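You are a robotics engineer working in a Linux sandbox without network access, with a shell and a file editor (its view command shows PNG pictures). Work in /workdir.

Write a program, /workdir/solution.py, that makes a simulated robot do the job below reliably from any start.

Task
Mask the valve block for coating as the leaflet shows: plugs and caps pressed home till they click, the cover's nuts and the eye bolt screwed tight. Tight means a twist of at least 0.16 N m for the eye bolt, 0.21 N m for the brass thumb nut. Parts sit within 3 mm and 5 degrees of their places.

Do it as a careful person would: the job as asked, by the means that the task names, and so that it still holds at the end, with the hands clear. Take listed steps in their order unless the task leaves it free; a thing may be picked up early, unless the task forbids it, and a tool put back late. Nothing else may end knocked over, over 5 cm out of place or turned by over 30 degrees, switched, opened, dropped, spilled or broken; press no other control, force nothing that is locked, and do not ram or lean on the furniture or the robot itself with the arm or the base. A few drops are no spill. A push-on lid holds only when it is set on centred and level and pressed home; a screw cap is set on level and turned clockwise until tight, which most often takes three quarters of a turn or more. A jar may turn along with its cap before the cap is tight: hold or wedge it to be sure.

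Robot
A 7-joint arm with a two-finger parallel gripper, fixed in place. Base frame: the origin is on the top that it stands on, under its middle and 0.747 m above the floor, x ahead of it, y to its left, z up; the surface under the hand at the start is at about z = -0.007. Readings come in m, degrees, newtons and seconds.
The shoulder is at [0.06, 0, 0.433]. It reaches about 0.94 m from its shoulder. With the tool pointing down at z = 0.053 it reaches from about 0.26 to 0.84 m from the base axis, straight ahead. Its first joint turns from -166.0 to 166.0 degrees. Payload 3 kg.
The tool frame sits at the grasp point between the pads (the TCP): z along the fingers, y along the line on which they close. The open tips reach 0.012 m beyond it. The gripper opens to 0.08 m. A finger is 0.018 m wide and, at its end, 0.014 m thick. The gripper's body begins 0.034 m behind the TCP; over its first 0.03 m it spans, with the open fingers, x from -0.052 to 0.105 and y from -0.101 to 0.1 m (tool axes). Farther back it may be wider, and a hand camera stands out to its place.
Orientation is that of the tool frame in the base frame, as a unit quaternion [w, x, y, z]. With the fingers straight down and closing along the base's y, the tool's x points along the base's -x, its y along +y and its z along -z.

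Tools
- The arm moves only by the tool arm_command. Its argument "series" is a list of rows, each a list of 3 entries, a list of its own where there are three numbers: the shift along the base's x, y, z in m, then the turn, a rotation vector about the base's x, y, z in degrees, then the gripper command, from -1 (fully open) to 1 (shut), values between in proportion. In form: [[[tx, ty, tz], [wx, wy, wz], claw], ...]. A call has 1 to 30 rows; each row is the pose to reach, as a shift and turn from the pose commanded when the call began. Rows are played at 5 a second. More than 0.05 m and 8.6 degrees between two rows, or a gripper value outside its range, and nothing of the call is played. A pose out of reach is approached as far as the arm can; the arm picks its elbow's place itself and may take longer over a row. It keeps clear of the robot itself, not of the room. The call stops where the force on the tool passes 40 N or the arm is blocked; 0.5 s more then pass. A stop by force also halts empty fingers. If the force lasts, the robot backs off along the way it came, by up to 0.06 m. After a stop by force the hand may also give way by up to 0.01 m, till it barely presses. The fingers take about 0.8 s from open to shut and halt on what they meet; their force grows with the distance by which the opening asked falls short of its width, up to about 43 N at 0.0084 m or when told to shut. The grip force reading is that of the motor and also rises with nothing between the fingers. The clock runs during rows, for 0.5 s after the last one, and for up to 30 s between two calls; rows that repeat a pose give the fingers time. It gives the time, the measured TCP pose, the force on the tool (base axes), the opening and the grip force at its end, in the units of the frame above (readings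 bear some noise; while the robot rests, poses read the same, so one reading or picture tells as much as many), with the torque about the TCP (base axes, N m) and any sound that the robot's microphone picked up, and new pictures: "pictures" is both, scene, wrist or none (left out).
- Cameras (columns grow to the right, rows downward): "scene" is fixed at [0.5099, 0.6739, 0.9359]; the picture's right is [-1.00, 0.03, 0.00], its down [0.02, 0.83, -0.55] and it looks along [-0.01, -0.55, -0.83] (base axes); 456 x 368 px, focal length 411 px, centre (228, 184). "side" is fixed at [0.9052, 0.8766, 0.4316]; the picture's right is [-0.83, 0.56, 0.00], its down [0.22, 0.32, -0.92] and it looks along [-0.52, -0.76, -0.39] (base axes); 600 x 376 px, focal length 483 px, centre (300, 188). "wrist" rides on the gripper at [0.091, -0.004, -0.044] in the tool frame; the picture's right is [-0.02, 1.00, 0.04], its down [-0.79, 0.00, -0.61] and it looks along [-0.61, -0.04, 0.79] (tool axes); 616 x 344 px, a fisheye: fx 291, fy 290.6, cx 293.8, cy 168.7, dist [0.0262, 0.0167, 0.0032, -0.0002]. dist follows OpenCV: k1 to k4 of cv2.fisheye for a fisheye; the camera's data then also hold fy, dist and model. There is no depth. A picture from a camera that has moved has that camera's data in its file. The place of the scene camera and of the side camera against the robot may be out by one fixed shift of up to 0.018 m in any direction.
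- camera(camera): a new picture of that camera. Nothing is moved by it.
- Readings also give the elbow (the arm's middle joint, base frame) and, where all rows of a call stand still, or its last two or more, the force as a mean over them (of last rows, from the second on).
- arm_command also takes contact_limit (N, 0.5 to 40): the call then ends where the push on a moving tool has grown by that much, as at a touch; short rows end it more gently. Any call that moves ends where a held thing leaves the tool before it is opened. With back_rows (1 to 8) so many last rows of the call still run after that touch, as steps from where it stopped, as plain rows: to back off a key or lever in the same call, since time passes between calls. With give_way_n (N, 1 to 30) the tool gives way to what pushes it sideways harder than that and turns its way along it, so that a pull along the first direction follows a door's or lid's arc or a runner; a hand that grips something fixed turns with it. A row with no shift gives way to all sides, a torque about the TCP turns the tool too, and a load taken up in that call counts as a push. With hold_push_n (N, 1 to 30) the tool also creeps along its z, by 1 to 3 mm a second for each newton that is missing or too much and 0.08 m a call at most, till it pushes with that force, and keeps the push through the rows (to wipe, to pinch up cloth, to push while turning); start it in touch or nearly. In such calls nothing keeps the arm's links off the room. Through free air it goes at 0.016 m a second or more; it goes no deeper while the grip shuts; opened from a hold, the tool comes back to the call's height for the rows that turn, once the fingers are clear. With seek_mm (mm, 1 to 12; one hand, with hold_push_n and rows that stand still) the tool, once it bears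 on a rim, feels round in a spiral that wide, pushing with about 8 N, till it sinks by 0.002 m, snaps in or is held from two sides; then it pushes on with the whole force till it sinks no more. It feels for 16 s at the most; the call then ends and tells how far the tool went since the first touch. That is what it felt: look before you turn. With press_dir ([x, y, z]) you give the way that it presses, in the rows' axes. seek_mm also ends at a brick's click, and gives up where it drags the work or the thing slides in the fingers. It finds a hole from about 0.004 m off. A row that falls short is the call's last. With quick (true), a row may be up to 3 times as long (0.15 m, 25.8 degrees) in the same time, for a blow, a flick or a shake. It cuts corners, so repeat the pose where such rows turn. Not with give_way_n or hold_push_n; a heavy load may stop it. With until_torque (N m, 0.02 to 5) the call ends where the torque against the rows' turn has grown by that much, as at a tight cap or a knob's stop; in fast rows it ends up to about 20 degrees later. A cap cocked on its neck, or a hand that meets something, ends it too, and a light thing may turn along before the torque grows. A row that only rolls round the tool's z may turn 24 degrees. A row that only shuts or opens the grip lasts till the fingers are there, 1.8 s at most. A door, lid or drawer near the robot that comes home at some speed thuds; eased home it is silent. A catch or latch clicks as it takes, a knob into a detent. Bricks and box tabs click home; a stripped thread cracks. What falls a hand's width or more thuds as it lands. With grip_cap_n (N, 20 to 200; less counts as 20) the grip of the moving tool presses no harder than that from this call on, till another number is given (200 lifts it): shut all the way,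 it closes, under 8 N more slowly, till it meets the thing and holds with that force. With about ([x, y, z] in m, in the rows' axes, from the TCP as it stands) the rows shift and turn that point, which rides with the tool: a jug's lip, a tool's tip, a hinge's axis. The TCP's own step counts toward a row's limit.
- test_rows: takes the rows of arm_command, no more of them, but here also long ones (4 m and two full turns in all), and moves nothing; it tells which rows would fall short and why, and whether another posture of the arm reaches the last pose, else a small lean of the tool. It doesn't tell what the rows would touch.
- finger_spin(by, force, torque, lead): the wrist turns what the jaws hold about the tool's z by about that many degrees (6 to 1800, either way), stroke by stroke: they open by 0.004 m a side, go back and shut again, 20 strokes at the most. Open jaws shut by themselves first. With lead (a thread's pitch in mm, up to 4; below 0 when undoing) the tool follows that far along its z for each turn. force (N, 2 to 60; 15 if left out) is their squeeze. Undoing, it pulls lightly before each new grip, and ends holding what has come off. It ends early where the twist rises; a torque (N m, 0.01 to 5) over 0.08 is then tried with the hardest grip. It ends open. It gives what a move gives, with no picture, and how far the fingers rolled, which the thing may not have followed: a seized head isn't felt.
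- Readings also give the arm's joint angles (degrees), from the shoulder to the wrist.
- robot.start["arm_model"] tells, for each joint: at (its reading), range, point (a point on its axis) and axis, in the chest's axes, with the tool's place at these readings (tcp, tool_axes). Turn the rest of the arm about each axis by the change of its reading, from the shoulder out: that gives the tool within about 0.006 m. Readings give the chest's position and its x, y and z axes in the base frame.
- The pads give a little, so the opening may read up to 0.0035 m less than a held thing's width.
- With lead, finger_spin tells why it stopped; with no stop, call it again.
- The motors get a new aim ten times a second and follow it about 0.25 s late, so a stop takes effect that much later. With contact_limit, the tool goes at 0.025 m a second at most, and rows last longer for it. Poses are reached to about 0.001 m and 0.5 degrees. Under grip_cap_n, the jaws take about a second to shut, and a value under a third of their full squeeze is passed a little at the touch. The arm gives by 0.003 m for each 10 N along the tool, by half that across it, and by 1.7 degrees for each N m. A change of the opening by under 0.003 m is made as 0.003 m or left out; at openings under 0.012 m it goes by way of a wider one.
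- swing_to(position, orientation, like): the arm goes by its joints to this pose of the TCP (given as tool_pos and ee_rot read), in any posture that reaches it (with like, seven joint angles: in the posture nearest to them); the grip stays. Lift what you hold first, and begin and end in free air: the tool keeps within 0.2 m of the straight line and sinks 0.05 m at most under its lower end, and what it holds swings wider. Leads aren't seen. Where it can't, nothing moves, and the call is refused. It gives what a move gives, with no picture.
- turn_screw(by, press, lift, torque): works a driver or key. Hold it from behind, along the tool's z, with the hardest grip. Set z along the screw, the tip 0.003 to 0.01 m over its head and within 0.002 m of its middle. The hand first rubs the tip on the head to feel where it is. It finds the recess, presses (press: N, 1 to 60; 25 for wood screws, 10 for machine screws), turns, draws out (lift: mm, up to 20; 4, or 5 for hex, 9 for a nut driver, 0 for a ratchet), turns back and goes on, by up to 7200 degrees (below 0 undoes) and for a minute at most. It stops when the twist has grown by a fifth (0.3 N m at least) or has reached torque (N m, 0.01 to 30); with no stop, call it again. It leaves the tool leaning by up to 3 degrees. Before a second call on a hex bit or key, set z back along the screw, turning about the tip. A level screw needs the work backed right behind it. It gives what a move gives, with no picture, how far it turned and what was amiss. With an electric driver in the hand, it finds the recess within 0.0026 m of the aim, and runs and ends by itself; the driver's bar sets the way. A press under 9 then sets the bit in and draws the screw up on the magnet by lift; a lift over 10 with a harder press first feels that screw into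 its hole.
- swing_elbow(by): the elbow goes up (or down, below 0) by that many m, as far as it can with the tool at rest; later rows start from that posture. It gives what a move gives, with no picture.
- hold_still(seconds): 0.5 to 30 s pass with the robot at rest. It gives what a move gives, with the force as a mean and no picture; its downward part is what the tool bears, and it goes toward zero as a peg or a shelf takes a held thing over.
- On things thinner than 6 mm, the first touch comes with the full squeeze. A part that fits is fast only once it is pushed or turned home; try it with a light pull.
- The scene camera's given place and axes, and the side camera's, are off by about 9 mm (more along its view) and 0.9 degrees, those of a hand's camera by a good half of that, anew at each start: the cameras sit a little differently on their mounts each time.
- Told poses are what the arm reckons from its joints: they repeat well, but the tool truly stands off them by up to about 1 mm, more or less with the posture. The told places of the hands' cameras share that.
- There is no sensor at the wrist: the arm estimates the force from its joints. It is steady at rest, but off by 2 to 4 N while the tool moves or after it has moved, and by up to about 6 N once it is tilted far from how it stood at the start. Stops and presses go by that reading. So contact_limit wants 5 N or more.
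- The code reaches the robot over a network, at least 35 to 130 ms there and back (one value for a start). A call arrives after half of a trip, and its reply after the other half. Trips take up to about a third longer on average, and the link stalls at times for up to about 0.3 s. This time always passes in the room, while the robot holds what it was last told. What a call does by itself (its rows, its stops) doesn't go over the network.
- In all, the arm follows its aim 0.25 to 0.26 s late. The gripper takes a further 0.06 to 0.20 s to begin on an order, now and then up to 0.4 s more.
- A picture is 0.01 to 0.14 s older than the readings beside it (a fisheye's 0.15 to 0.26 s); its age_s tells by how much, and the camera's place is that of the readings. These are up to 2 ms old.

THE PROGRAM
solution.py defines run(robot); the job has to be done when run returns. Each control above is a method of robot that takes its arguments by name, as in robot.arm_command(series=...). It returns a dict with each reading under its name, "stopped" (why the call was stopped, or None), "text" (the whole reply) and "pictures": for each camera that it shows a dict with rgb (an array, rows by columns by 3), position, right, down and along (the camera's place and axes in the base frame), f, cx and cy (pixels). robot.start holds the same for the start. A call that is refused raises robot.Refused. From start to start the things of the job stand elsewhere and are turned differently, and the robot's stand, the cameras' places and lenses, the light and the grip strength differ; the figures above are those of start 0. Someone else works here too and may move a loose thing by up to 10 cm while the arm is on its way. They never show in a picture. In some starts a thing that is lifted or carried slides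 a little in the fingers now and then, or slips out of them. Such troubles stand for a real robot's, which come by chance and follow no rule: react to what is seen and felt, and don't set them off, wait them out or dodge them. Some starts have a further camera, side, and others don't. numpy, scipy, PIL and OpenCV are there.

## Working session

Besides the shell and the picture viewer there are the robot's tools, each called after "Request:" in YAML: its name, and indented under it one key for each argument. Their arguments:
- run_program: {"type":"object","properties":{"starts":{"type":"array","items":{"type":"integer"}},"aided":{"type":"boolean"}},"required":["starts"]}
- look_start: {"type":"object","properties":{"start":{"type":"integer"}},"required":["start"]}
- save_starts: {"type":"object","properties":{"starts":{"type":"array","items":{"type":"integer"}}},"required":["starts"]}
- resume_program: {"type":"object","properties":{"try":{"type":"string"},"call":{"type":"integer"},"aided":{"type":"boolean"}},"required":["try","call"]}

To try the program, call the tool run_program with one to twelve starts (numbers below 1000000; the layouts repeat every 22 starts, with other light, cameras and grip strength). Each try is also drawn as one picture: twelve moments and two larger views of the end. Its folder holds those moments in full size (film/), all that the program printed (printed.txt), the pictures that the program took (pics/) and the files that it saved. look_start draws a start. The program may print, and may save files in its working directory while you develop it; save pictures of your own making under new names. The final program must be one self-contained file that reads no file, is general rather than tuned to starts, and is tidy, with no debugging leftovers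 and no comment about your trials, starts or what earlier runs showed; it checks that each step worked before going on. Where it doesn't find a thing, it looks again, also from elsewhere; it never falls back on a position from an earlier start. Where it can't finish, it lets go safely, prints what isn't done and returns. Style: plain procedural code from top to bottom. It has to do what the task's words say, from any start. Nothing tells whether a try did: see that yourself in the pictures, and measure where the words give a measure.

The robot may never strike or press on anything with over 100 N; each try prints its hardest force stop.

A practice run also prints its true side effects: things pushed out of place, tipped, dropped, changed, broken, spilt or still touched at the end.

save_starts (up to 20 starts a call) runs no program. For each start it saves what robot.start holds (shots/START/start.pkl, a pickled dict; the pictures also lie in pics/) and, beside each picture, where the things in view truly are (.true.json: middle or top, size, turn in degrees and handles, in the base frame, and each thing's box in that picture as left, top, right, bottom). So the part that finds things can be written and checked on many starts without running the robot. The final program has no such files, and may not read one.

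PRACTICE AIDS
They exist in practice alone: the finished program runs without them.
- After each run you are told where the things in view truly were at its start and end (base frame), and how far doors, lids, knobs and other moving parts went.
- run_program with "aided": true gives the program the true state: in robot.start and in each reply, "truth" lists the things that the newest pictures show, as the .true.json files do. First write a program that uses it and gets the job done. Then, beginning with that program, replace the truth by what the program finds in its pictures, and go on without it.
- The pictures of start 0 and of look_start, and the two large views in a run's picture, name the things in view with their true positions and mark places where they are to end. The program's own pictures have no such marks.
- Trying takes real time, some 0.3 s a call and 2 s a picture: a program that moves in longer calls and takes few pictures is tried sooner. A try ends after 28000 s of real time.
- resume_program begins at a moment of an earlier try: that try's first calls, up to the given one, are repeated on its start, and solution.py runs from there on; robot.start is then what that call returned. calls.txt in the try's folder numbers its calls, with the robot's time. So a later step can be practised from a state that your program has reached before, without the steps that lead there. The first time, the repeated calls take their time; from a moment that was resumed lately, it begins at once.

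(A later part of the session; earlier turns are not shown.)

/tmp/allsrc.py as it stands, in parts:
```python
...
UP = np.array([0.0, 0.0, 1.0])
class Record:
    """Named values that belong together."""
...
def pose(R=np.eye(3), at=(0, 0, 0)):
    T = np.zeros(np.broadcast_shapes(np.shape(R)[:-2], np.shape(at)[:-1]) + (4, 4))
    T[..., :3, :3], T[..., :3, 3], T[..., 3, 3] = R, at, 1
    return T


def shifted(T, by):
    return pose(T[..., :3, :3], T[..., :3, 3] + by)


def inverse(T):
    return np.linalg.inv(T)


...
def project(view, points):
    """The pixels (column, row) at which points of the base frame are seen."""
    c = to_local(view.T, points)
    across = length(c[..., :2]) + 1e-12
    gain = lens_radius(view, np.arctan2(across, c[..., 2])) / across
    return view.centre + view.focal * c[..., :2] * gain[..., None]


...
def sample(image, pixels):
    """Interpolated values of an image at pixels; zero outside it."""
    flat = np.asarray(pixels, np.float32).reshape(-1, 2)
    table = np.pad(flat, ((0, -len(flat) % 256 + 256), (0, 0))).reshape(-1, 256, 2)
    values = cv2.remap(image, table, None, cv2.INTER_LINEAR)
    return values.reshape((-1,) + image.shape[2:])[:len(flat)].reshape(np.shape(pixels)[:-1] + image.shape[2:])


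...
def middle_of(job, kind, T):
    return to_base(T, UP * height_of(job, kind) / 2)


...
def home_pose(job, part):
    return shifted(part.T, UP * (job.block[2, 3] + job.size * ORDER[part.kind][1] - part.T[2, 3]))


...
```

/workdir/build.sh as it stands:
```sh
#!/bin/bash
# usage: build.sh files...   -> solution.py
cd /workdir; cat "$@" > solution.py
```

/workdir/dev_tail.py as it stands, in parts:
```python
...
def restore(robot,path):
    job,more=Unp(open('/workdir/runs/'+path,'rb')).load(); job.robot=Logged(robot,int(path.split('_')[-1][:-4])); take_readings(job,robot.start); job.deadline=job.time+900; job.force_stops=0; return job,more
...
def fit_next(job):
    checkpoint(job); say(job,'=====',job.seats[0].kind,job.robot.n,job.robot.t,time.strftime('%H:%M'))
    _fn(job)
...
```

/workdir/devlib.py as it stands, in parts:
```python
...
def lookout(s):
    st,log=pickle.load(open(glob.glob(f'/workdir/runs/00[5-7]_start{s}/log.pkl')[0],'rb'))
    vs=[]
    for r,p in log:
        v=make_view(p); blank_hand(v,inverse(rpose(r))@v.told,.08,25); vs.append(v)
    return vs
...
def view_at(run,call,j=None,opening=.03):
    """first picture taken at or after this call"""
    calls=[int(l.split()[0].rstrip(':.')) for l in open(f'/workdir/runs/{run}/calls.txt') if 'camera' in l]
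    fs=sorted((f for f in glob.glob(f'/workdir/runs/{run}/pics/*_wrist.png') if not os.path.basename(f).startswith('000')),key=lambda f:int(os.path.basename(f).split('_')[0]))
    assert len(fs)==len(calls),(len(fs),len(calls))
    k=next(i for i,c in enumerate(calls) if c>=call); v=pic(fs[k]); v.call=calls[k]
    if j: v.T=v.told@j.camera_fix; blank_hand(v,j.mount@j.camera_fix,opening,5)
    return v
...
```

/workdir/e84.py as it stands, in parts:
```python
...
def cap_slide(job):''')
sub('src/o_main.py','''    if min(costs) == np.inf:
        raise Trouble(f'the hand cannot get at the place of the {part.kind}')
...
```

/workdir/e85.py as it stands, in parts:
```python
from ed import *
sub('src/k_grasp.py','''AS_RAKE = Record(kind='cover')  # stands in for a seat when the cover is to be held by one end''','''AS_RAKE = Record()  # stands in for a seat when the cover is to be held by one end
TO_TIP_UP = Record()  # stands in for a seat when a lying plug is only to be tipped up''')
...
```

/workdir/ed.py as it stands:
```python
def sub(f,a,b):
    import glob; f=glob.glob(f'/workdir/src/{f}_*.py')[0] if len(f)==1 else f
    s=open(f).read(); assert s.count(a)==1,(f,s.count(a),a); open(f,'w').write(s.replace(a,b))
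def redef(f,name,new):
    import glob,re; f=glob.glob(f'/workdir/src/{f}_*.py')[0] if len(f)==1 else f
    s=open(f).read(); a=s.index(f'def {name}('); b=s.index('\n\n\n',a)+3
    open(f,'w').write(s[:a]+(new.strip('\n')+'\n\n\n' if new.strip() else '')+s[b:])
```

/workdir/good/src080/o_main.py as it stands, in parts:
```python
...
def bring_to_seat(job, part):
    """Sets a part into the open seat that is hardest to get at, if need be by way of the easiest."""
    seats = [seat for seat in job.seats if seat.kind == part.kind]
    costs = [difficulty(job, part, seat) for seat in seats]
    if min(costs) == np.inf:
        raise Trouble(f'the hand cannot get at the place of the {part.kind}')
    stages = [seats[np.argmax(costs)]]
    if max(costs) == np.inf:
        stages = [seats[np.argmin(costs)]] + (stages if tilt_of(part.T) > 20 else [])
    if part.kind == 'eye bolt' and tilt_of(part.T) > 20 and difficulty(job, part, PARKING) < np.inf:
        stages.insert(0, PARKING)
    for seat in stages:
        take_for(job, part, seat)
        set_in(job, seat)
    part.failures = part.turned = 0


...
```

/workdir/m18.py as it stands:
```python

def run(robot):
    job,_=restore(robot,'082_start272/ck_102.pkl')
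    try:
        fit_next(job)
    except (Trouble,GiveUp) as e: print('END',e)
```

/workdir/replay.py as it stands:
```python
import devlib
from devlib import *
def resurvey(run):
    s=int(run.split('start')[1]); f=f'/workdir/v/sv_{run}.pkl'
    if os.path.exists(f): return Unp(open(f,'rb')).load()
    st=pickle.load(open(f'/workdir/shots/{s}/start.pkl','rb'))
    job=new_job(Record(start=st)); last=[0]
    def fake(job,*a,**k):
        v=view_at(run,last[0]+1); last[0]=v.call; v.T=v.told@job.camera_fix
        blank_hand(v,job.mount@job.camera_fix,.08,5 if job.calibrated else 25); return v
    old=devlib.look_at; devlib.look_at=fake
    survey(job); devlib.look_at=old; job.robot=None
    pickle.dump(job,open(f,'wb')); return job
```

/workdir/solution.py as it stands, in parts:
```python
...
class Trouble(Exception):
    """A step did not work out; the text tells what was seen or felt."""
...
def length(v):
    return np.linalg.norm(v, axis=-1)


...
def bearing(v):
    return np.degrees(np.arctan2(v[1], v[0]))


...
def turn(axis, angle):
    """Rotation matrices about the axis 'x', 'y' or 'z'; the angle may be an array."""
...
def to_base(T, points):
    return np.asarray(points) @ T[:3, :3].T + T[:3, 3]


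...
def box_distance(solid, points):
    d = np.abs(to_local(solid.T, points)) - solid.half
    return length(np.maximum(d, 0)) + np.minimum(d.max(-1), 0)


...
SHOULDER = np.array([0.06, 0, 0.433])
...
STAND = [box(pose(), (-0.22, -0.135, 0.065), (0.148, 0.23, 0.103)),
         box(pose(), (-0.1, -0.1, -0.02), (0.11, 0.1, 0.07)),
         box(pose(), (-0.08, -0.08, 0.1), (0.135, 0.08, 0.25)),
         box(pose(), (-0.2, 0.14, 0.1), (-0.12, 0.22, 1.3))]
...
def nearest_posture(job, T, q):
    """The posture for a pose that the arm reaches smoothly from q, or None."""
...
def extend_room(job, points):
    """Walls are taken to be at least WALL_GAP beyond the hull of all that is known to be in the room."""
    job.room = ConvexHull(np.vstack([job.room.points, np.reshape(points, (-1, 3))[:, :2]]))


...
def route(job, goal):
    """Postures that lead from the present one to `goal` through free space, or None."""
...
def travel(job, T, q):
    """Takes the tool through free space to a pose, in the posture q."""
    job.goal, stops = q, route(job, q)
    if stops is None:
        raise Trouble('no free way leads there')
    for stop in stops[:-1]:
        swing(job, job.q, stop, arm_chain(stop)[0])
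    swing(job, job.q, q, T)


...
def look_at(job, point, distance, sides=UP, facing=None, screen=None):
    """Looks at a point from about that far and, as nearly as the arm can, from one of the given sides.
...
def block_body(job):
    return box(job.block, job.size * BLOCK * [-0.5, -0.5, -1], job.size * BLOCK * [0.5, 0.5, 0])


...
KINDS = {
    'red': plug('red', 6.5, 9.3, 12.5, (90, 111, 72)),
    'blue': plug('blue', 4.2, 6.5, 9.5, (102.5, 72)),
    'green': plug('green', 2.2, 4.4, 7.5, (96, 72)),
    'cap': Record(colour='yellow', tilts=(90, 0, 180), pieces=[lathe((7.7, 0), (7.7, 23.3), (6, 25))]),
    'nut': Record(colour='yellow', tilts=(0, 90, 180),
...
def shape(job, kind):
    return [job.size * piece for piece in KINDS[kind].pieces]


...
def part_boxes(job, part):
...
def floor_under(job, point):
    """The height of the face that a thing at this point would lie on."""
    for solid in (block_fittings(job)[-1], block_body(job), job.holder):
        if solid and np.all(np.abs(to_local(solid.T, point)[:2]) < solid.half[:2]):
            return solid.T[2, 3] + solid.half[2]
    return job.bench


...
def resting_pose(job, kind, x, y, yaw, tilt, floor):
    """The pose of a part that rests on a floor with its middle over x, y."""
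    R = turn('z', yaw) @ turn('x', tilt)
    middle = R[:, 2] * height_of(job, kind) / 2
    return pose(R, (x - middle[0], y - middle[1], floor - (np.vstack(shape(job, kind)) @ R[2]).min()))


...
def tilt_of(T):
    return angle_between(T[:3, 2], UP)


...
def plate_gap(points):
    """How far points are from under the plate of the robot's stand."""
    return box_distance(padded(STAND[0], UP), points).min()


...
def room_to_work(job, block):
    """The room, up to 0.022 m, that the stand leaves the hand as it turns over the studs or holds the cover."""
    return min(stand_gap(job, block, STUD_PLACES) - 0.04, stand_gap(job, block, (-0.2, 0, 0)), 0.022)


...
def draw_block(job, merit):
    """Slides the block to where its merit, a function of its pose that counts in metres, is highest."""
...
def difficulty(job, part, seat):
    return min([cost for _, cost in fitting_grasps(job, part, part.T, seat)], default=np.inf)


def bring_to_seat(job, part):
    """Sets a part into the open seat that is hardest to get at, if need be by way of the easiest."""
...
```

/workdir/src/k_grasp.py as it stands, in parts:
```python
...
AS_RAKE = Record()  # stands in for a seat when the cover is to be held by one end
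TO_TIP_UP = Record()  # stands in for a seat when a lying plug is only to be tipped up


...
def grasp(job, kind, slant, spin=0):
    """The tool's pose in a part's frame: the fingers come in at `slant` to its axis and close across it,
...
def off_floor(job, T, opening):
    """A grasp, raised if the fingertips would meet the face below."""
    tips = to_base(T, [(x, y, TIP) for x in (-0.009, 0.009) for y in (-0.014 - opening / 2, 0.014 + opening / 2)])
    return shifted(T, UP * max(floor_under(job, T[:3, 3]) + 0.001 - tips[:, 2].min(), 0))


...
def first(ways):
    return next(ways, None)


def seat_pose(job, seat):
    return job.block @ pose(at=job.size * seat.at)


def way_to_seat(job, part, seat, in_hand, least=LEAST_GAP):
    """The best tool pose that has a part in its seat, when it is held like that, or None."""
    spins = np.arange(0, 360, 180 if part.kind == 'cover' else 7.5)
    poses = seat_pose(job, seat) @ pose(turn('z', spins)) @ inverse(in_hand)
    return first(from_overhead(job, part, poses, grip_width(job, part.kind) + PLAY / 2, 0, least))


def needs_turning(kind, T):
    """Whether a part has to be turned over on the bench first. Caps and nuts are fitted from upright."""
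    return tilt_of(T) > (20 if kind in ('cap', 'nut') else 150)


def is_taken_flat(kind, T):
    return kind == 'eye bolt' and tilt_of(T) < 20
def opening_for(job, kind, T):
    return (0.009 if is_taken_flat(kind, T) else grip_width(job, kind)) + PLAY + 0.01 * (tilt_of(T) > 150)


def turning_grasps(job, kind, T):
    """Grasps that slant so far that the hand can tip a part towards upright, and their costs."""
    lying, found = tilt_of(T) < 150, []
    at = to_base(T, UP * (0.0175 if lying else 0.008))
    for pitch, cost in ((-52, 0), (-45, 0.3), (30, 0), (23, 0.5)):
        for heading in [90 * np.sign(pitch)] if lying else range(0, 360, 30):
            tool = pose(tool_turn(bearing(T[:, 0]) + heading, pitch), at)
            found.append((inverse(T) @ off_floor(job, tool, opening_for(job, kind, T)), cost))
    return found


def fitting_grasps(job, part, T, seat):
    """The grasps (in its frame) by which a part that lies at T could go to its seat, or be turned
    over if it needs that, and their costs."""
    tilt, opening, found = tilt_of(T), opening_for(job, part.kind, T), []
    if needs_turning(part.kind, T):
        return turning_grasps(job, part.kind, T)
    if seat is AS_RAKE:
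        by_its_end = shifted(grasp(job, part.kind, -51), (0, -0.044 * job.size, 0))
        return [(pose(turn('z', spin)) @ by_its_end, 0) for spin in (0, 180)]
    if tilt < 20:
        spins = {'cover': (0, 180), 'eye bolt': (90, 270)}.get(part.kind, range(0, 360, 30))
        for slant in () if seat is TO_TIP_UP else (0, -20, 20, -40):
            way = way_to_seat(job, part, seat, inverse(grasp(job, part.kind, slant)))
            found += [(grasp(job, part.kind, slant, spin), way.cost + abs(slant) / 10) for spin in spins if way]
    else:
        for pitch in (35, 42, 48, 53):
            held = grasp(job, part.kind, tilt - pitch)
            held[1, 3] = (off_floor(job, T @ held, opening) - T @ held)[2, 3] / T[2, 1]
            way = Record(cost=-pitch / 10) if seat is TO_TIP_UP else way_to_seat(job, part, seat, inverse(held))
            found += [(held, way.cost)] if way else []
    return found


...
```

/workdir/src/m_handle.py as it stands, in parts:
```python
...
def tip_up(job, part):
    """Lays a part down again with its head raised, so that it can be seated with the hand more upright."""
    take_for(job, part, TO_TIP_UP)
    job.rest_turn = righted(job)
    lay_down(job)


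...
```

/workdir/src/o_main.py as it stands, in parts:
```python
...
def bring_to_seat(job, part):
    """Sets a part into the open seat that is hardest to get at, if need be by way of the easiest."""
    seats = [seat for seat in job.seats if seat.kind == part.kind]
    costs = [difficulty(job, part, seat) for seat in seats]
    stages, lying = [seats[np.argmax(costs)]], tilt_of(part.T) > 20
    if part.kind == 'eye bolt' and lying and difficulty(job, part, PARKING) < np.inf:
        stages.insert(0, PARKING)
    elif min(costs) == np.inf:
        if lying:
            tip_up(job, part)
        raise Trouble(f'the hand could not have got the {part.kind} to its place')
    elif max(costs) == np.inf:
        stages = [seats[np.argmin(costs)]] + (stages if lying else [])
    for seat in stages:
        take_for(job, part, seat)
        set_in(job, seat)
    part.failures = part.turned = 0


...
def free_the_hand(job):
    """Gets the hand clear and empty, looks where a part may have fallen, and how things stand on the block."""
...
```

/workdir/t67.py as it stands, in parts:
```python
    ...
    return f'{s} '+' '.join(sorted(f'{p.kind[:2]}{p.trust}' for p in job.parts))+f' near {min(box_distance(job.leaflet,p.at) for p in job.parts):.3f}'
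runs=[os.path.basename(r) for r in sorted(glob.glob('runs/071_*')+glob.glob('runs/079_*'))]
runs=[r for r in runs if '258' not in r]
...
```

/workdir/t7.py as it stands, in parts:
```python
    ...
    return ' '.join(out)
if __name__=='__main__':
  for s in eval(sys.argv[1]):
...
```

```bash
cd /workdir; grep -E "likeliest 2|TROUBLE" runs/084_start272/log.txt | cut -c1-120; cat > t69.py <<'E'
from replay import *
run='079_start272'
job=resurvey(run)
job.parts=[p for p in job.parts if p.kind not in('red','blue') and not (p.kind=='green' and p.at[1]<.2)]
v=view_at(run,313,job,0)
greens=[s for s in job.seats if s.kind=='green']
done=max(greens,key=lambda s:(lambda l:l[1]-l[0])(sample(v.log,project(v,seat_pose(job,s)[:3,3]+UP*.02))))
for seat in list(job.seats[:5])+[done]:
    p=Record(kind=seat.kind,seat=seat,T=seat_pose(job,seat),trust=4,misses=0,failures=0,turned=0,spread=1,is_rough=False)
    p=Record(**{**vars(job.parts[0]),**vars(p)})
    job.parts.append(p)
    p.T=home_pose(job,p); job.filled.add(seat.hole); job.seats.remove(seat)
    p.at=middle_of(job,p.kind,p.T)
print([s.kind for s in job.seats],done.hole); job.claw=0.34
pickle.dump((job,{}),open(f'runs/{run}/ck_328.pkl','wb'))
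E
python3 t69.py; cat > m19.py <<'E'

def run(robot):
    job,_=restore(robot,'079_start272/ck_328.pkl'); job.aim=job.tool; job.goal=job.q
    try:
        free_the_hand(job); fit_next(job)
    except (Trouble,GiveUp) as e: print('END',e)
E
./build.sh src/*.py dev_tail.py m19.py
```

```text
   # likeliest 2 red 0.97 tilt 111 [0.639, 0.055, 0.002]
   # likeliest 2 red 0.95 tilt 111 [0.567, 0.061, 0.002]
   # TROUBLE in bring_to_seat the hand could not have got the red to its place
   # likeliest 2 red 0.98 tilt 72 [0.19, 0.323, 0.004]
   # likeliest 2 red 0.96 tilt 72 [0.192, 0.321, 0.004]
['green', 'cap', 'cap', 'cap', 'cap', 'cover', 'nut', 'nut', 'eye bolt'] 6
```

Request:
resume_program:
  try: "079_start272"
  call: 328
  aided: true

```text
start 272: the program ran to its end; ended at 638 s after 58 calls; force stops 0; side effects: none; picture: runs/085_start272/film.png
truly, at the start (base frame, m): flange cover middle [0.03, 0.369, -0.002], turned -22.0 degrees; red masking plug middle [0.644, 0.083, 0.004], turned -4.0 degrees; red masking plug middle [0.58, -0.013, 0.004], turned 91.0 degrees; blue masking plug middle [0.735, 0.094, 0.0], turned -77.0 degrees; blue masking plug middle [0.795, 0.098, 0.0], turned -79.0 degrees; blue masking plug middle [0.776, 0.195, 0.0], turned 136.0 degrees; green masking plug middle [0.49, 0.082, -0.001], turned -58.0 degrees; green masking plug middle [0.356, 0.374, -0.001], turned -34.0 degrees; yellow stud cap middle [0.267, 0.133, -0.001], turned -128.0 degrees; yellow stud cap middle [0.421, 0.043, -0.001], turned 69.0 degrees; yellow stud cap middle [0.159, 0.201, -0.001], turned 153.0 degrees; brass thumb nut middle [0.389, 0.014, 0.0], turned 143.0 degrees; brass thumb nut middle [0.421, 0.156, 0.0],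 turned -178.0 degrees; eye bolt middle [0.778, 0.039, -0.001], turned -64.0 degrees; plug holder middle [0.646, 0.169, 0.002], turned -15.0 degrees
truly, at the end (base frame, m): flange cover middle [0.03, 0.369, -0.002], turned -22.0 degrees; red masking plug middle [0.491, 0.237, 0.034], turned 95.0 degrees; red masking plug middle [0.43, 0.253, 0.034], turned -23.0 degrees; blue masking plug middle [0.4, 0.261, 0.034], turned 81.0 degrees; blue masking plug middle [0.44, 0.289, 0.034], turned 9.0 degrees; blue masking plug middle [0.451, 0.209, 0.034], turned 89.0 degrees; green masking plug middle [0.421, 0.217, 0.034], turned -3.0 degrees; green masking plug middle [0.461, 0.245, 0.034], turned -162.0 degrees; yellow stud cap middle [0.267, 0.133, -0.001], turned -128.0 degrees; yellow stud cap middle [0.421, 0.043, -0.001], turned 69.0 degrees; yellow stud cap middle [0.159, 0.201, -0.001], turned 153.0 degrees; yellow stud cap middle [0.263, 0.022, -0.001], turned 165.0 degrees; brass thumb nut middle [0.389, 0.014, 0.0], turned 143.0 degrees; brass thumb nut middle [0.421, 0.156, 0.0], turned -178.0 degrees; eye bolt middle [0.778, 0.039, -0.001], turned -64.0 degrees; valve block middle [0.387, 0.264, 0.024], turned -15.0 degrees
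```

```bash
cd /workdir && ./build.sh src/*.py && cp solution.py good/final_g.py; grep -E "likeliest 2|TROUBLE|way_to|stopped" runs/085_start272/log.txt | cut -c1-120; nproc; cat > t70.py <<'E'
import devlib
from replay import *
from multiprocessing import Pool
import traceback
D=devlib
def travel(job,T,q):
    job.goal=q
    if route(job,q) is None: raise Trouble('no free way')
    job.q,job.tool,job.aim=q,T,T
def move(job,T,step=0,**k):
    q=nearest_posture(job,T,job.q)
    if q is not None: job.q=q
    job.tool=job.aim=T; return {'stopped':None}
def set_fingers(job,o,f=200):
    job.opening=o if o or not job.held else max(job.opening-.012,.009)
def inspect(job,part):
    T=part.T
    if T is None: T=resting_pose(job,part.kind,*part.at[:2],30,KINDS[part.kind].tilts[0],job.bench)
    t=tilt_of(T); tilts=[x for x in KINDS[part.kind].tilts if not(part.kind=='green' and x<90) and not(part.kind=='blue' and x==72)]
    t2=min(tilts,key=lambda x:abs(x-t)*(2.5 if x%180==0 else 1))
    yaw=bearing(np.cross(UP,T[:3,2])) if t2%180 and 1<t<179 else bearing(T[:,0])
    part.T=None; extend_room(job,part.at); look_at(job,part.at,.15)
    part.T=resting_pose(job,part.kind,*part.at[:2],yaw,t2,floor_under(job,part.at)); part.at=middle_of(job,part.kind,part.T)
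    job.trace.append(f'{part.kind[:2]}{t2:.0f}')
def drag(job,*a): job.trace.append('drag')
D.travel=travel;D.move=move;D.set_fingers=set_fingers;D.inspect=inspect;D.drag=drag
D.look=lambda j:None; D.check_standing=lambda*a:None; D.seen_again=lambda j,v,p:p.T; D.check_block=lambda j:travel(j,j.lookout.T,j.lookout.q)
D.grip_lightly=lambda j:set_fingers(j,.014); D.update_parts=lambda*a:None
D.slip_over_stud=D.feel_into_seat=lambda j,T,d:move(j,T)
runs=[os.path.basename(r) for r in sorted(glob.glob('runs/071_*')+glob.glob('runs/079_*'))][2:]
def one(seed):
    rng=np.random.default_rng(seed); run=runs[seed%22]; job=resurvey(run); job.trace=[]
    job.q=job.lookout.q; job.tool=job.aim=job.lookout.T; job.opening=.02
    caps=[p for p in job.parts if p.kind=='cap']
    for p in rng.permutation(caps)[:2]: p.kind='nut'
    t=time.time()
    try:
        for _ in range(2):
            if room_to_work(job,job.block)<.013: draw_block(job,lambda b:room_to_work(job,b))
        job.parts=[p for p in job.parts if box_distance(block_body(job),p.at)>.012]; job.trace=[]
        n=rng.integers(15)
        for k in range(n):
            kind=job.seats[0].kind; ps=[p for p in job.parts if p.kind==kind and not p.seat]
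            if not ps: return None
            p=ps[0]; seats=[s for s in job.seats if s.kind==kind]; p.T=resting_pose(job,kind,*p.at[:2],0,KINDS[kind].tilts[0],job.bench)
            s=seats[0] if len(seats)==1 or job.seats[n-k].kind!=kind else seats[np.argmax([difficulty(job,p,s) for s in seats])]
            p.seat=s; p.T=seat_pose(job,s); p.T=home_pose(job,p); p.at=middle_of(job,kind,p.T); job.seats.remove(s)
        kind=job.seats[0].kind; ps=[p for p in job.parts if p.kind==kind and not p.seat]
        if not ps: return None
        p=ps[rng.integers(len(ps))]
        tilt=rng.choice({'red':[90,111,72,111,0,180],'blue':[102.5]*4+[0,180],'green':[96]*4+[180],'cap':[90,90,90,0,180],'nut':[0,0,90,180]}.get(kind,KINDS[kind].tilts))
        for k in range(200):
            at=p.at+turn('z',rng.uniform(0,360))[:,0]*rng.uniform(.04,.1)
            T=resting_pose(job,kind,*at[:2],rng.uniform(0,360),tilt,job.bench); pts=to_base(T,np.vstack(shape(job,kind)))
            if all(box_distance(s,pts).min()>.001 for s in [block_body(job),job.holder,job.leaflet,STAND[1]]+[b for o in job.parts if o is not p for b in part_boxes(job,o)]): break
        p.T,p.at=T,middle_of(job,kind,T)
        head=f'{seed} L{int(run[-3:])%22} n{n} {kind} t{tilt} at {np.round(p.at[:2],3)} r{length((p.at-SHOULDER)[:2]):.2f} plate{plate_gap(p.at):.3f} blk{box_distance(block_body(job),p.at):.3f} hold{box_distance(job.holder,p.at):.3f} leaf{box_distance(job.leaflet,p.at):.3f}'
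        for k in range(3):
            try:
                inspect(job,p); bring_to_seat(job,p); return 'ok '+head+f' {job.trace} {time.time()-t:.0f}s'
            except Trouble as e:
                job.trace.append(str(e)); job.failed_postures.append(job.goal); free_the_hand(job)
        return 'FAIL '+head+f' {job.trace}'
    except Exception as e:
        return f'EXC {seed} {job.trace} '+traceback.format_exc()[-300:].replace('\n','|')
if __name__=='__main__':
    with Pool(int(sys.argv[3])) as p:
        for r in p.imap_unordered(one,range(int(sys.argv[1]),int(sys.argv[2]))):
            if r: print(r,flush=True)
E
export OMP_NUM_THREADS=1 OPENBLAS_NUM_THREADS=1; timeout 540 python3 t70.py 0 132 $(nproc) > /tmp/mc.txt; cut -d' ' -f1 /tmp/mc.txt | sort | uniq -c; grep -v ^ok /tmp/mc.txt | cut -c1-330
```

```text
   # TROUBLE in inspect no green is to be made out where one was seen
   # likeliest 2 green 0.96 tilt 96 [0.436, 0.432, -0.002]
   # way_to_shift
   # likeliest 2 green 0.94 tilt 96 [0.509, 0.083, -0.002]
377 622.2 arm_c {'contact_limit': 8, 'rows': (9, [0.0, 0.0, -16.6], 0.0, 1.0)} [0.4621, 0.2548, 0.0582] F [0.8, -2.7, -2
378 626.6 arm_c {'hold_push_n': 8, 'seek_mm': 4, 'press_dir': [0, 0, -1], 'rows': (5, [0, 0, 0], 0.0, 1.0)} [0.4639, 0.2
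379 627.9 arm_c {'contact_limit': 8, 'rows': (2, [0.0, 0.0, 2.7], 0.0, 1.0)} [0.4639, 0.2541, 0.0473] F [-0.1, -1.3, -3.
2
      3 FAIL
    122 ok
FAIL 3 L21 n12 nut t90 at [0.907 0.271] r0.89 plate0.760 blk0.333 hold0.148 leaf0.342 ['nu90', 'the nut lies out of reach', 'nu90', 'the nut lies out of reach', 'nu90', 'the nut lies out of reach']
FAIL 19 L15 n0 red t111 at [ 0.553 -0.206] r0.53 plate0.411 blk0.040 hold0.024 leaf0.223 ['re111', 're111', 're111', 're111', 're111', 're111', 're111', 're111', 'the red will not lie so that it can be fitted', 're111', 're111', 're111', 're111', 're111', 're111', 're111', 're111', 'the red will not lie so that it can be fitted'
FAIL 20 L16 n1 red t111 at [0.419 0.614] r0.71 plate0.471 blk0.193 hold0.157 leaf0.219 ['re111', 're111', 're111', 're111', 're111', 're111', 're111', 're111', 'the red will not lie so that it can be fitted', 're111', 're111', 're111', 're111', 're111', 're111', 're111', 're111', 'the red will not lie so that it can be fitted', 
```

```bash
cd /workdir && cat > e86.py <<'E'
from ed import *
sub('src/k_grasp.py','''
TO_TIP_UP = Record()  # stands in for a seat when a lying plug is only to be tipped up''','')
redef('k','needs_turning','''
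def needs_turning(kind, T):
    """Whether a part has to be turned over on the bench first. Caps and nuts are fitted from upright,
    and the others must not lie with their heads much lower than their tips."""
    return tilt_of(T) > (20 if kind in ('cap', 'nut') else 108)
''')
sub('src/k_grasp.py','''def turning_grasps(job, kind, T):
    """Grasps that slant so far that the hand can tip a part towards upright, and their costs."""
    lying, found = tilt_of(T) < 150, []
''','''def head_grasps(job, kind, T):
    """Grasps on the head of a lying plug or eye bolt, with the hand leaning far towards its axis."""
    grasps = [grasp(job, kind, tilt_of(T) - pitch) for pitch in (35, 42, 48, 53)]
    for held in grasps:
        held[1, 3] = (off_floor(job, T @ held, opening_for(job, kind, T)) - T @ held)[2, 3] / T[2, 1]
    return grasps


def turning_grasps(job, kind, T):
    """Grasps that slant so far that the hand can tip a part towards upright, and their costs."""
    lying, found = tilt_of(T) < 150, []
    if lying and kind not in ('cap', 'nut'):
        return [(held, 0) for held in head_grasps(job, kind, T)]
''')
redef('k','fitting_grasps','''
def fitting_grasps(job, part, T, seat):
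    """The grasps (in its frame) by which a part that lies at T could go to its seat, or be turned
    over if it needs that, and their costs."""
    if needs_turning(part.kind, T):
        return turning_grasps(job, part.kind, T)
    if seat is AS_RAKE:
        by_its_end = shifted(grasp(job, part.kind, -51), (0, -0.044 * job.size, 0))
        return [(pose(turn('z', spin)) @ by_its_end, 0) for spin in (0, 180)]
    found = []
    if tilt_of(T) < 20:
        spins = {'cover': (0, 180), 'eye bolt': (90, 270)}.get(part.kind, range(0, 360, 30))
        for slant in (0, -20, 20, -40):
            way = way_to_seat(job, part, seat, inverse(grasp(job, part.kind, slant)))
            found += [(grasp(job, part.kind, slant, spin), way.cost + abs(slant) / 10) for spin in spins if way]
    else:
        for held in head_grasps(job, part.kind, T):
            way = way_to_seat(job, part, seat, inverse(held))
            found += [(held, way.cost)] if way else []
    return found
''')
redef('m','tip_up','')
sub('src/o_main.py','''        if lying:
            tip_up(job, part)
        raise Trouble(f'the hand could not have got the {part.kind} to its place')
''','''        raise Trouble(f'the hand cannot get at the place of the {part.kind}')
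''')
E
python3 e86.py; ./build.sh src/*.py; python3 lint.py | head -5;  export OMP_NUM_THREADS=1 OPENBLAS_NUM_THREADS=1; python3 t70.py 19 21 2 | cut -c1-250; (timeout 3000 python3 t70.py 132 900 2 > /tmp/mc2.txt &) ; ./build.sh src/*.py dev_tail.py m18.py
```

```text
unused top ['run']
undefined top solid
undefined top _
undefined top x
undefined top y
ok 20 L16 n1 red t111 at [0.419 0.614] r0.71 plate0.471 blk0.193 hold0.157 leaf0.219 ['re111', 're72'] 4s
ok 19 L15 n0 red t111 at [ 0.553 -0.206] r0.53 plate0.411 blk0.040 hold0.024 leaf0.223 ['re111', 're111', 're72'] 6s
```

Request:
resume_program:
  try: "082_start272"
  call: 102
  aided: true

```text
start 272: the program ran to its end; ended at 356 s after 106 calls; force stops 0; side effects: none; picture: runs/086_start272/film.png
truly, at the start (base frame, m): flange cover middle [0.03, 0.369, -0.002], turned -22.0 degrees; red masking plug middle [0.644, 0.083, 0.004], turned -4.0 degrees; red masking plug middle [0.58, -0.013, 0.004], turned 91.0 degrees; blue masking plug middle [0.735, 0.094, 0.0], turned -77.0 degrees; blue masking plug middle [0.795, 0.098, 0.0], turned -79.0 degrees; blue masking plug middle [0.776, 0.195, 0.0], turned 136.0 degrees; green masking plug middle [0.49, 0.082, -0.001], turned -58.0 degrees; green masking plug middle [0.356, 0.374, -0.001], turned -34.0 degrees; yellow stud cap middle [0.267, 0.133, -0.001], turned -128.0 degrees; yellow stud cap middle [0.421, 0.043, -0.001], turned 69.0 degrees; yellow stud cap middle [0.159, 0.201, -0.001], turned 153.0 degrees; brass thumb nut middle [0.389, 0.014, 0.0], turned 143.0 degrees; brass thumb nut middle [0.421, 0.156, 0.0], turned -178.0 degrees; eye bolt middle [0.778, 0.039, -0.001], turned -64.0 degrees; plug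 holder middle [0.646, 0.169, 0.002], turned -15.0 degrees
truly, at the end (base frame, m): flange cover middle [0.03, 0.369, -0.002], turned -22.0 degrees; red masking plug middle [0.43, 0.253, 0.034], turned 33.0 degrees; red masking plug middle [0.491, 0.237, 0.034], turned -2.0 degrees; blue masking plug middle [0.735, 0.094, 0.0], turned -77.0 degrees; blue masking plug middle [0.795, 0.098, 0.0], turned -79.0 degrees; blue masking plug middle [0.776, 0.195, 0.0], turned 136.0 degrees; green masking plug middle [0.49, 0.082, -0.001], turned -58.0 degrees; green masking plug middle [0.356, 0.374, -0.001], turned -34.0 degrees; yellow stud cap middle [0.267, 0.133, -0.001], turned -128.0 degrees; yellow stud cap middle [0.421, 0.043, -0.001], turned 69.0 degrees; yellow stud cap middle [0.159, 0.201, -0.001], turned 153.0 degrees; yellow stud cap middle [0.263, 0.022, -0.001], turned 165.0 degrees; brass thumb nut middle [0.389, 0.014, 0.0], turned 143.0 degrees; brass thumb nut middle [0.421, 0.156, 0.0], turned -178.0 degrees; eye bolt middle [0.778, 0.039, -0.001], turned -64.0 degrees; valve block middle [0.387, 0.264, 0.024], turned -15.0 degrees
Trying again, since the hand could not rise: stopped in row 4: the held thing left the tool; the commanded pose is now the measured one.
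Trying again, since the red does not go into its place.
```

```bash
cd /workdir && ./build.sh src/*.py && cp solution.py good/final_g.py; grep -E "likeliest 2|TROUBLE" runs/086_start272/log.txt | cut -c1-120; sleep 570; cut -d' ' -f1 /tmp/mc2.txt | sort | uniq -c; grep -v ^ok /tmp/mc2.txt | cut -c1-260
```

```text
   # likeliest 2 red 0.97 tilt 111 [0.639, 0.055, 0.002]
   # TROUBLE in pick the hand could not rise: stopped in row 4: the held thing left the tool; the commanded pose is now 
   # likeliest 2 red 0.96 tilt 111 [0.634, 0.051, 0.002]
   # likeliest 2 red 0.97 tilt 72 [0.59, 0.044, 0.004]
   # TROUBLE in set_in the red does not go into its place
   # likeliest 2 red 0.96 tilt 72 [0.59, 0.038, 0.004]
      3 FAIL
    303 ok
FAIL 135 L21 n13 nut t0 at [0.86  0.285] r0.85 plate0.715 blk0.289 hold0.114 leaf0.294 ['nu0', 'the nut lies out of reach', 'nu0', 'the nut lies out of reach', 'nu0', 'the nut lies out of reach']
FAIL 249 L3 n13 nut t0 at [ 0.134 -0.047] r0.09 plate-0.014 blk0.158 hold0.277 leaf0.339 ['nu0', 'the nut lies out of reach', 'nu0', 'the nut lies out of reach', 'nu0', 'the nut lies out of reach']
FAIL 333 L21 n14 eye bolt t101 at [0.964 0.059] r0.91 plate0.816 blk0.393 hold0.191 leaf0.479 ['ey101', 'the eye bolt lies out of reach', 'ey101', 'the eye bolt lies out of reach', 'ey101', 'the eye bolt lies out of reach']
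```

```bash
cd /workdir && grep -v -E "hold_still|camera|swing" runs/086_start272/log.txt | cut -c1-200 | sed 's/arm_c //; s/contact_limit/cl/' | sed -n '4,12p;26,70p'
```

```text
   # likeliest 2 red 0.97 tilt 111 [0.639, 0.055, 0.002]
   # way_to_shift
110 174.7 {'grip_cap_n': 200, 'rows': (2, [0, 0, 0], 0.0, 0.21)} [0.6217, 0.0742, 0.0706] F [-0.4, 1.2, -0.4] M 0.08 o 0.032 0.1
   # refit 0.96 [0.1 1.1 0.5]
115 183.4 {'cl': 10, 'rows': (9, [0.1, 1.0, -40.0], 0.5, 0.21)} [0.6323, 0.0498, 0.0047] F [1.4, -1.8, 0.1] M 0.0 o 0.032 0.1
116 185.3 {'grip_cap_n': 20, 'rows': (2, [0, 0, 0], 0.0, 1.0)} [0.6323, 0.0497, 0.0046] F [1.1, -1.7, -0.2] M 0.0 o 0.0106 15.6
117 186.9 {'rows': (4, [0.0, 0.0, 40.0], 0.0, 1.0)} [0.6316, 0.05, 0.0444] F [-0.2, -1.8, -1.0] M -0.21 o 0.0 9.6 stopped in row 4: the held thing left the tool; the commanded pose is now the me
   # TROUBLE in pick the hand could not rise: stopped in row 4: the held thing left the tool; the commanded pose is now the measured one
118 188.6 {'rows': (5, [0.0, 0.0, 54.5], 0.0, 1.0)} [0.6313, 0.0496, 0.0991] F [1.7, -1.4, -0.3] M -0.12 o 0.0 9.9
   # likeliest 2 red 0.97 tilt 72 [0.59, 0.044, 0.004]
152 244.1 {'grip_cap_n': 200, 'rows': (2, [0, 0, 0], 0.0, 0.34)} [0.6162, 0.0479, 0.0725] F [1.1, -1.3, 0.5] M -0.22 o 0.0266 0.1
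   # refit 0.95 [ 0.3  0.3 -0.6]
157 252.6 {'cl': 10, 'rows': (9, [0.1, 0.2, -40.0], 0.6, 0.34)} [0.5926, 0.0292, 0.0091] F [0.6, 1.1, 1.5] M -0.04 o 0.0266 0.0
158 254.2 {'grip_cap_n': 20, 'rows': (2, [0, 0, 0], 0.0, 1.0)} [0.5925, 0.0292, 0.0092] F [0.5, 1.1, 1.5] M -0.05 o 0.0102 17.4
159 255.7 {'rows': (4, [0.0, 0.0, 40.0], 0.0, 1.0)} [0.5927, 0.0298, 0.0491] F [0.4, 0.3, 1.2] M -0.25 o 0.0102 17.1
163 265.0 {'cl': 10, 'rows': (5, [0.0, 0.0, -23.4], 0.0, 1.0)} [0.4905, 0.2364, 0.0676] F [0.1, 0.7, 1.6] M -0.01 o 0.0102 17.6
164 267.2 {'cl': 8, 'rows': (9, [0.0, 0.0, -16.6], 0.0, 1.0)} [0.4905, 0.2367, 0.0586] F [2.3, 1.4, 1.1] M -0.03 o 0.0106 18.0 stopped in row 8: the force on the tool changed by as mu
165 284.4 {'hold_push_n': 8, 'seek_mm': 4, 'press_dir': [0, 0, -1], 'rows': (5, [0, 0, 0], 0.0, 1.0)} [0.4912, 0.2343, 0.0564] F [1.4, 5.3, 6.9] M -0.06 o 0.0106 18.5 the tool went since the fir
166 285.8 {'cl': 8, 'rows': (3, [0.0, 0.0, -5.0], 0.0, 1.0)} [0.4916, 0.234, 0.0566] F [3.0, 2.8, 2.6] M -0.06 o 0.0106 18.1 stopped in row 3: the force on the tool changed by as much
   # TROUBLE in set_in the red does not go into its place
167 287.2 {'rows': (4, [0.0, 0.0, 42.3], 0.0, 1.0)} [0.4902, 0.2319, 0.0984] F [0.8, 0.1, -0.1] M -0.23 o 0.0106 18.6
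170 296.3 {'cl': 7, 'rows': (11, [0.0, 0.0, -40.0], 0.0, 1.0)} [0.6018, 0.0333, 0.0114] F [0.5, 0.8, 2.1] M -0.07 o 0.0106 17.6 stopped in row 11: the force on the tool changed by as 
171 297.6 {'grip_cap_n': 200, 'rows': (2, [0, 0, 0], 0.0, 0.41)} [0.6017, 0.0334, 0.0114] F [0.4, 1.3, 1.6] M -0.06 o 0.0234 0.1
172 299.0 {'rows': (4, [0.0, 0.0, 40.0], 0.0, 0.41)} [0.6013, 0.0335, 0.0509] F [1.5, 0.9, 0.3] M -0.12 o 0.0234 0.1
   # block_by_holes 7 [0.42 0.34] -0.0
   # likeliest 1 red 0.96 tilt 72 [0.591, 0.038, 0.004]
   # likeliest 2 red 0.96 tilt 72 [0.59, 0.038, 0.004]
186 316.3 {'grip_cap_n': 200, 'rows': (2, [0, 0, 0], 0.0, 0.34)} [0.6078, 0.0583, 0.0728] F [0.8, -0.6, 0.1] M -0.11 o 0.0266 0.0
   # refit 0.96 [ 0.   0.1 -0.1]
191 325.2 {'cl': 10, 'rows': (9, [-0.0, 0.1, -40.0], 0.1, 0.34)} [0.5998, 0.0271, 0.0096] F [0.3, -1.3, -0.4] M -0.11 o 0.0266 0.1
192 327.0 {'grip_cap_n': 20, 'rows': (2, [0, 0, 0], 0.0, 1.0)} [0.6, 0.0271, 0.0095] F [0.2, -1.1, -0.4] M -0.11 o 0.0102 16.8
193 328.5 {'rows': (4, [0.0, 0.0, 40.0], 0.0, 1.0)} [0.5995, 0.027, 0.0495] F [1.4, 1.3, 0.4] M -0.18 o 0.0102 17.1
197 338.1 {'cl': 10, 'rows': (5, [0.0, 0.0, -23.4], 0.0, 1.0)} [0.4913, 0.2372, 0.0681] F [1.1, -0.1, 0.7] M 0.05 o 0.0102 17.9
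198 340.5 {'cl': 8, 'rows': (9, [0.0, 0.0, -16.6], 0.0, 1.0)} [0.4918, 0.2367, 0.0517] F [0.6, -1.5, 1.3] M 0.0 o 0.0102 17.3
199 341.8 {'grip_cap_n': 200, 'rows': (2, [0, 0, 0], 0.0, 0.52)} [0.4916, 0.2366, 0.0513] F [1.8, -0.6, -1.5] M 0.02 o 0.0192 0.2
200 343.2 {'rows': (4, [0.0, 0.0, 40.0], 0.0, 0.52)} [0.4911, 0.2365, 0.0908] F [3.6, -0.4, 0.2] M -0.25 o 0.0192 0.2
   # set_in None
203 347.9 {'grip_cap_n': 200, 'rows': (2, [0, 0, 0], 0.0, 1.0)} [0.4909, 0.2369, 0.1012] F [0.1, 0.8, -0.2] M -0.08 o 0.0 21.1
206 351.4 {'cl': 10, 'rows': (8, [0.0, 0.0, -35.0], 0.0, 1.0)} [0.4909, 0.237, 0.0665] F [0.0, -0.9, 0.7] M 0.05 o 0.0 20.5
207 354.9 {'cl': 20, 'rows': (16, [0.0, 0.0, -15.0], 0.0, 1.0)} [0.4911, 0.237, 0.0619] F [-0.8, 1.0, 0.2] M -0.03 o 0.0 21.4 heard: snap stopped in row 14: the force on the tool chan
208 356.3 {'rows': (4, [0.0, 0.0, 40.0], 0.0, 1.0)} [0.4905, 0.2363, 0.102] F [-0.4, 0.1, -1.3] M -0.15 o 0.0 20.4
```

```bash
cd /workdir && ./build.sh src/*.py && cmp solution.py good/final_g.py && rm -rf good/src080 && cp -r src good/src087 && wc -l solution.py && awk 'length>120' solution.py | wc -l
```

```text
2377 solution.py
0
```

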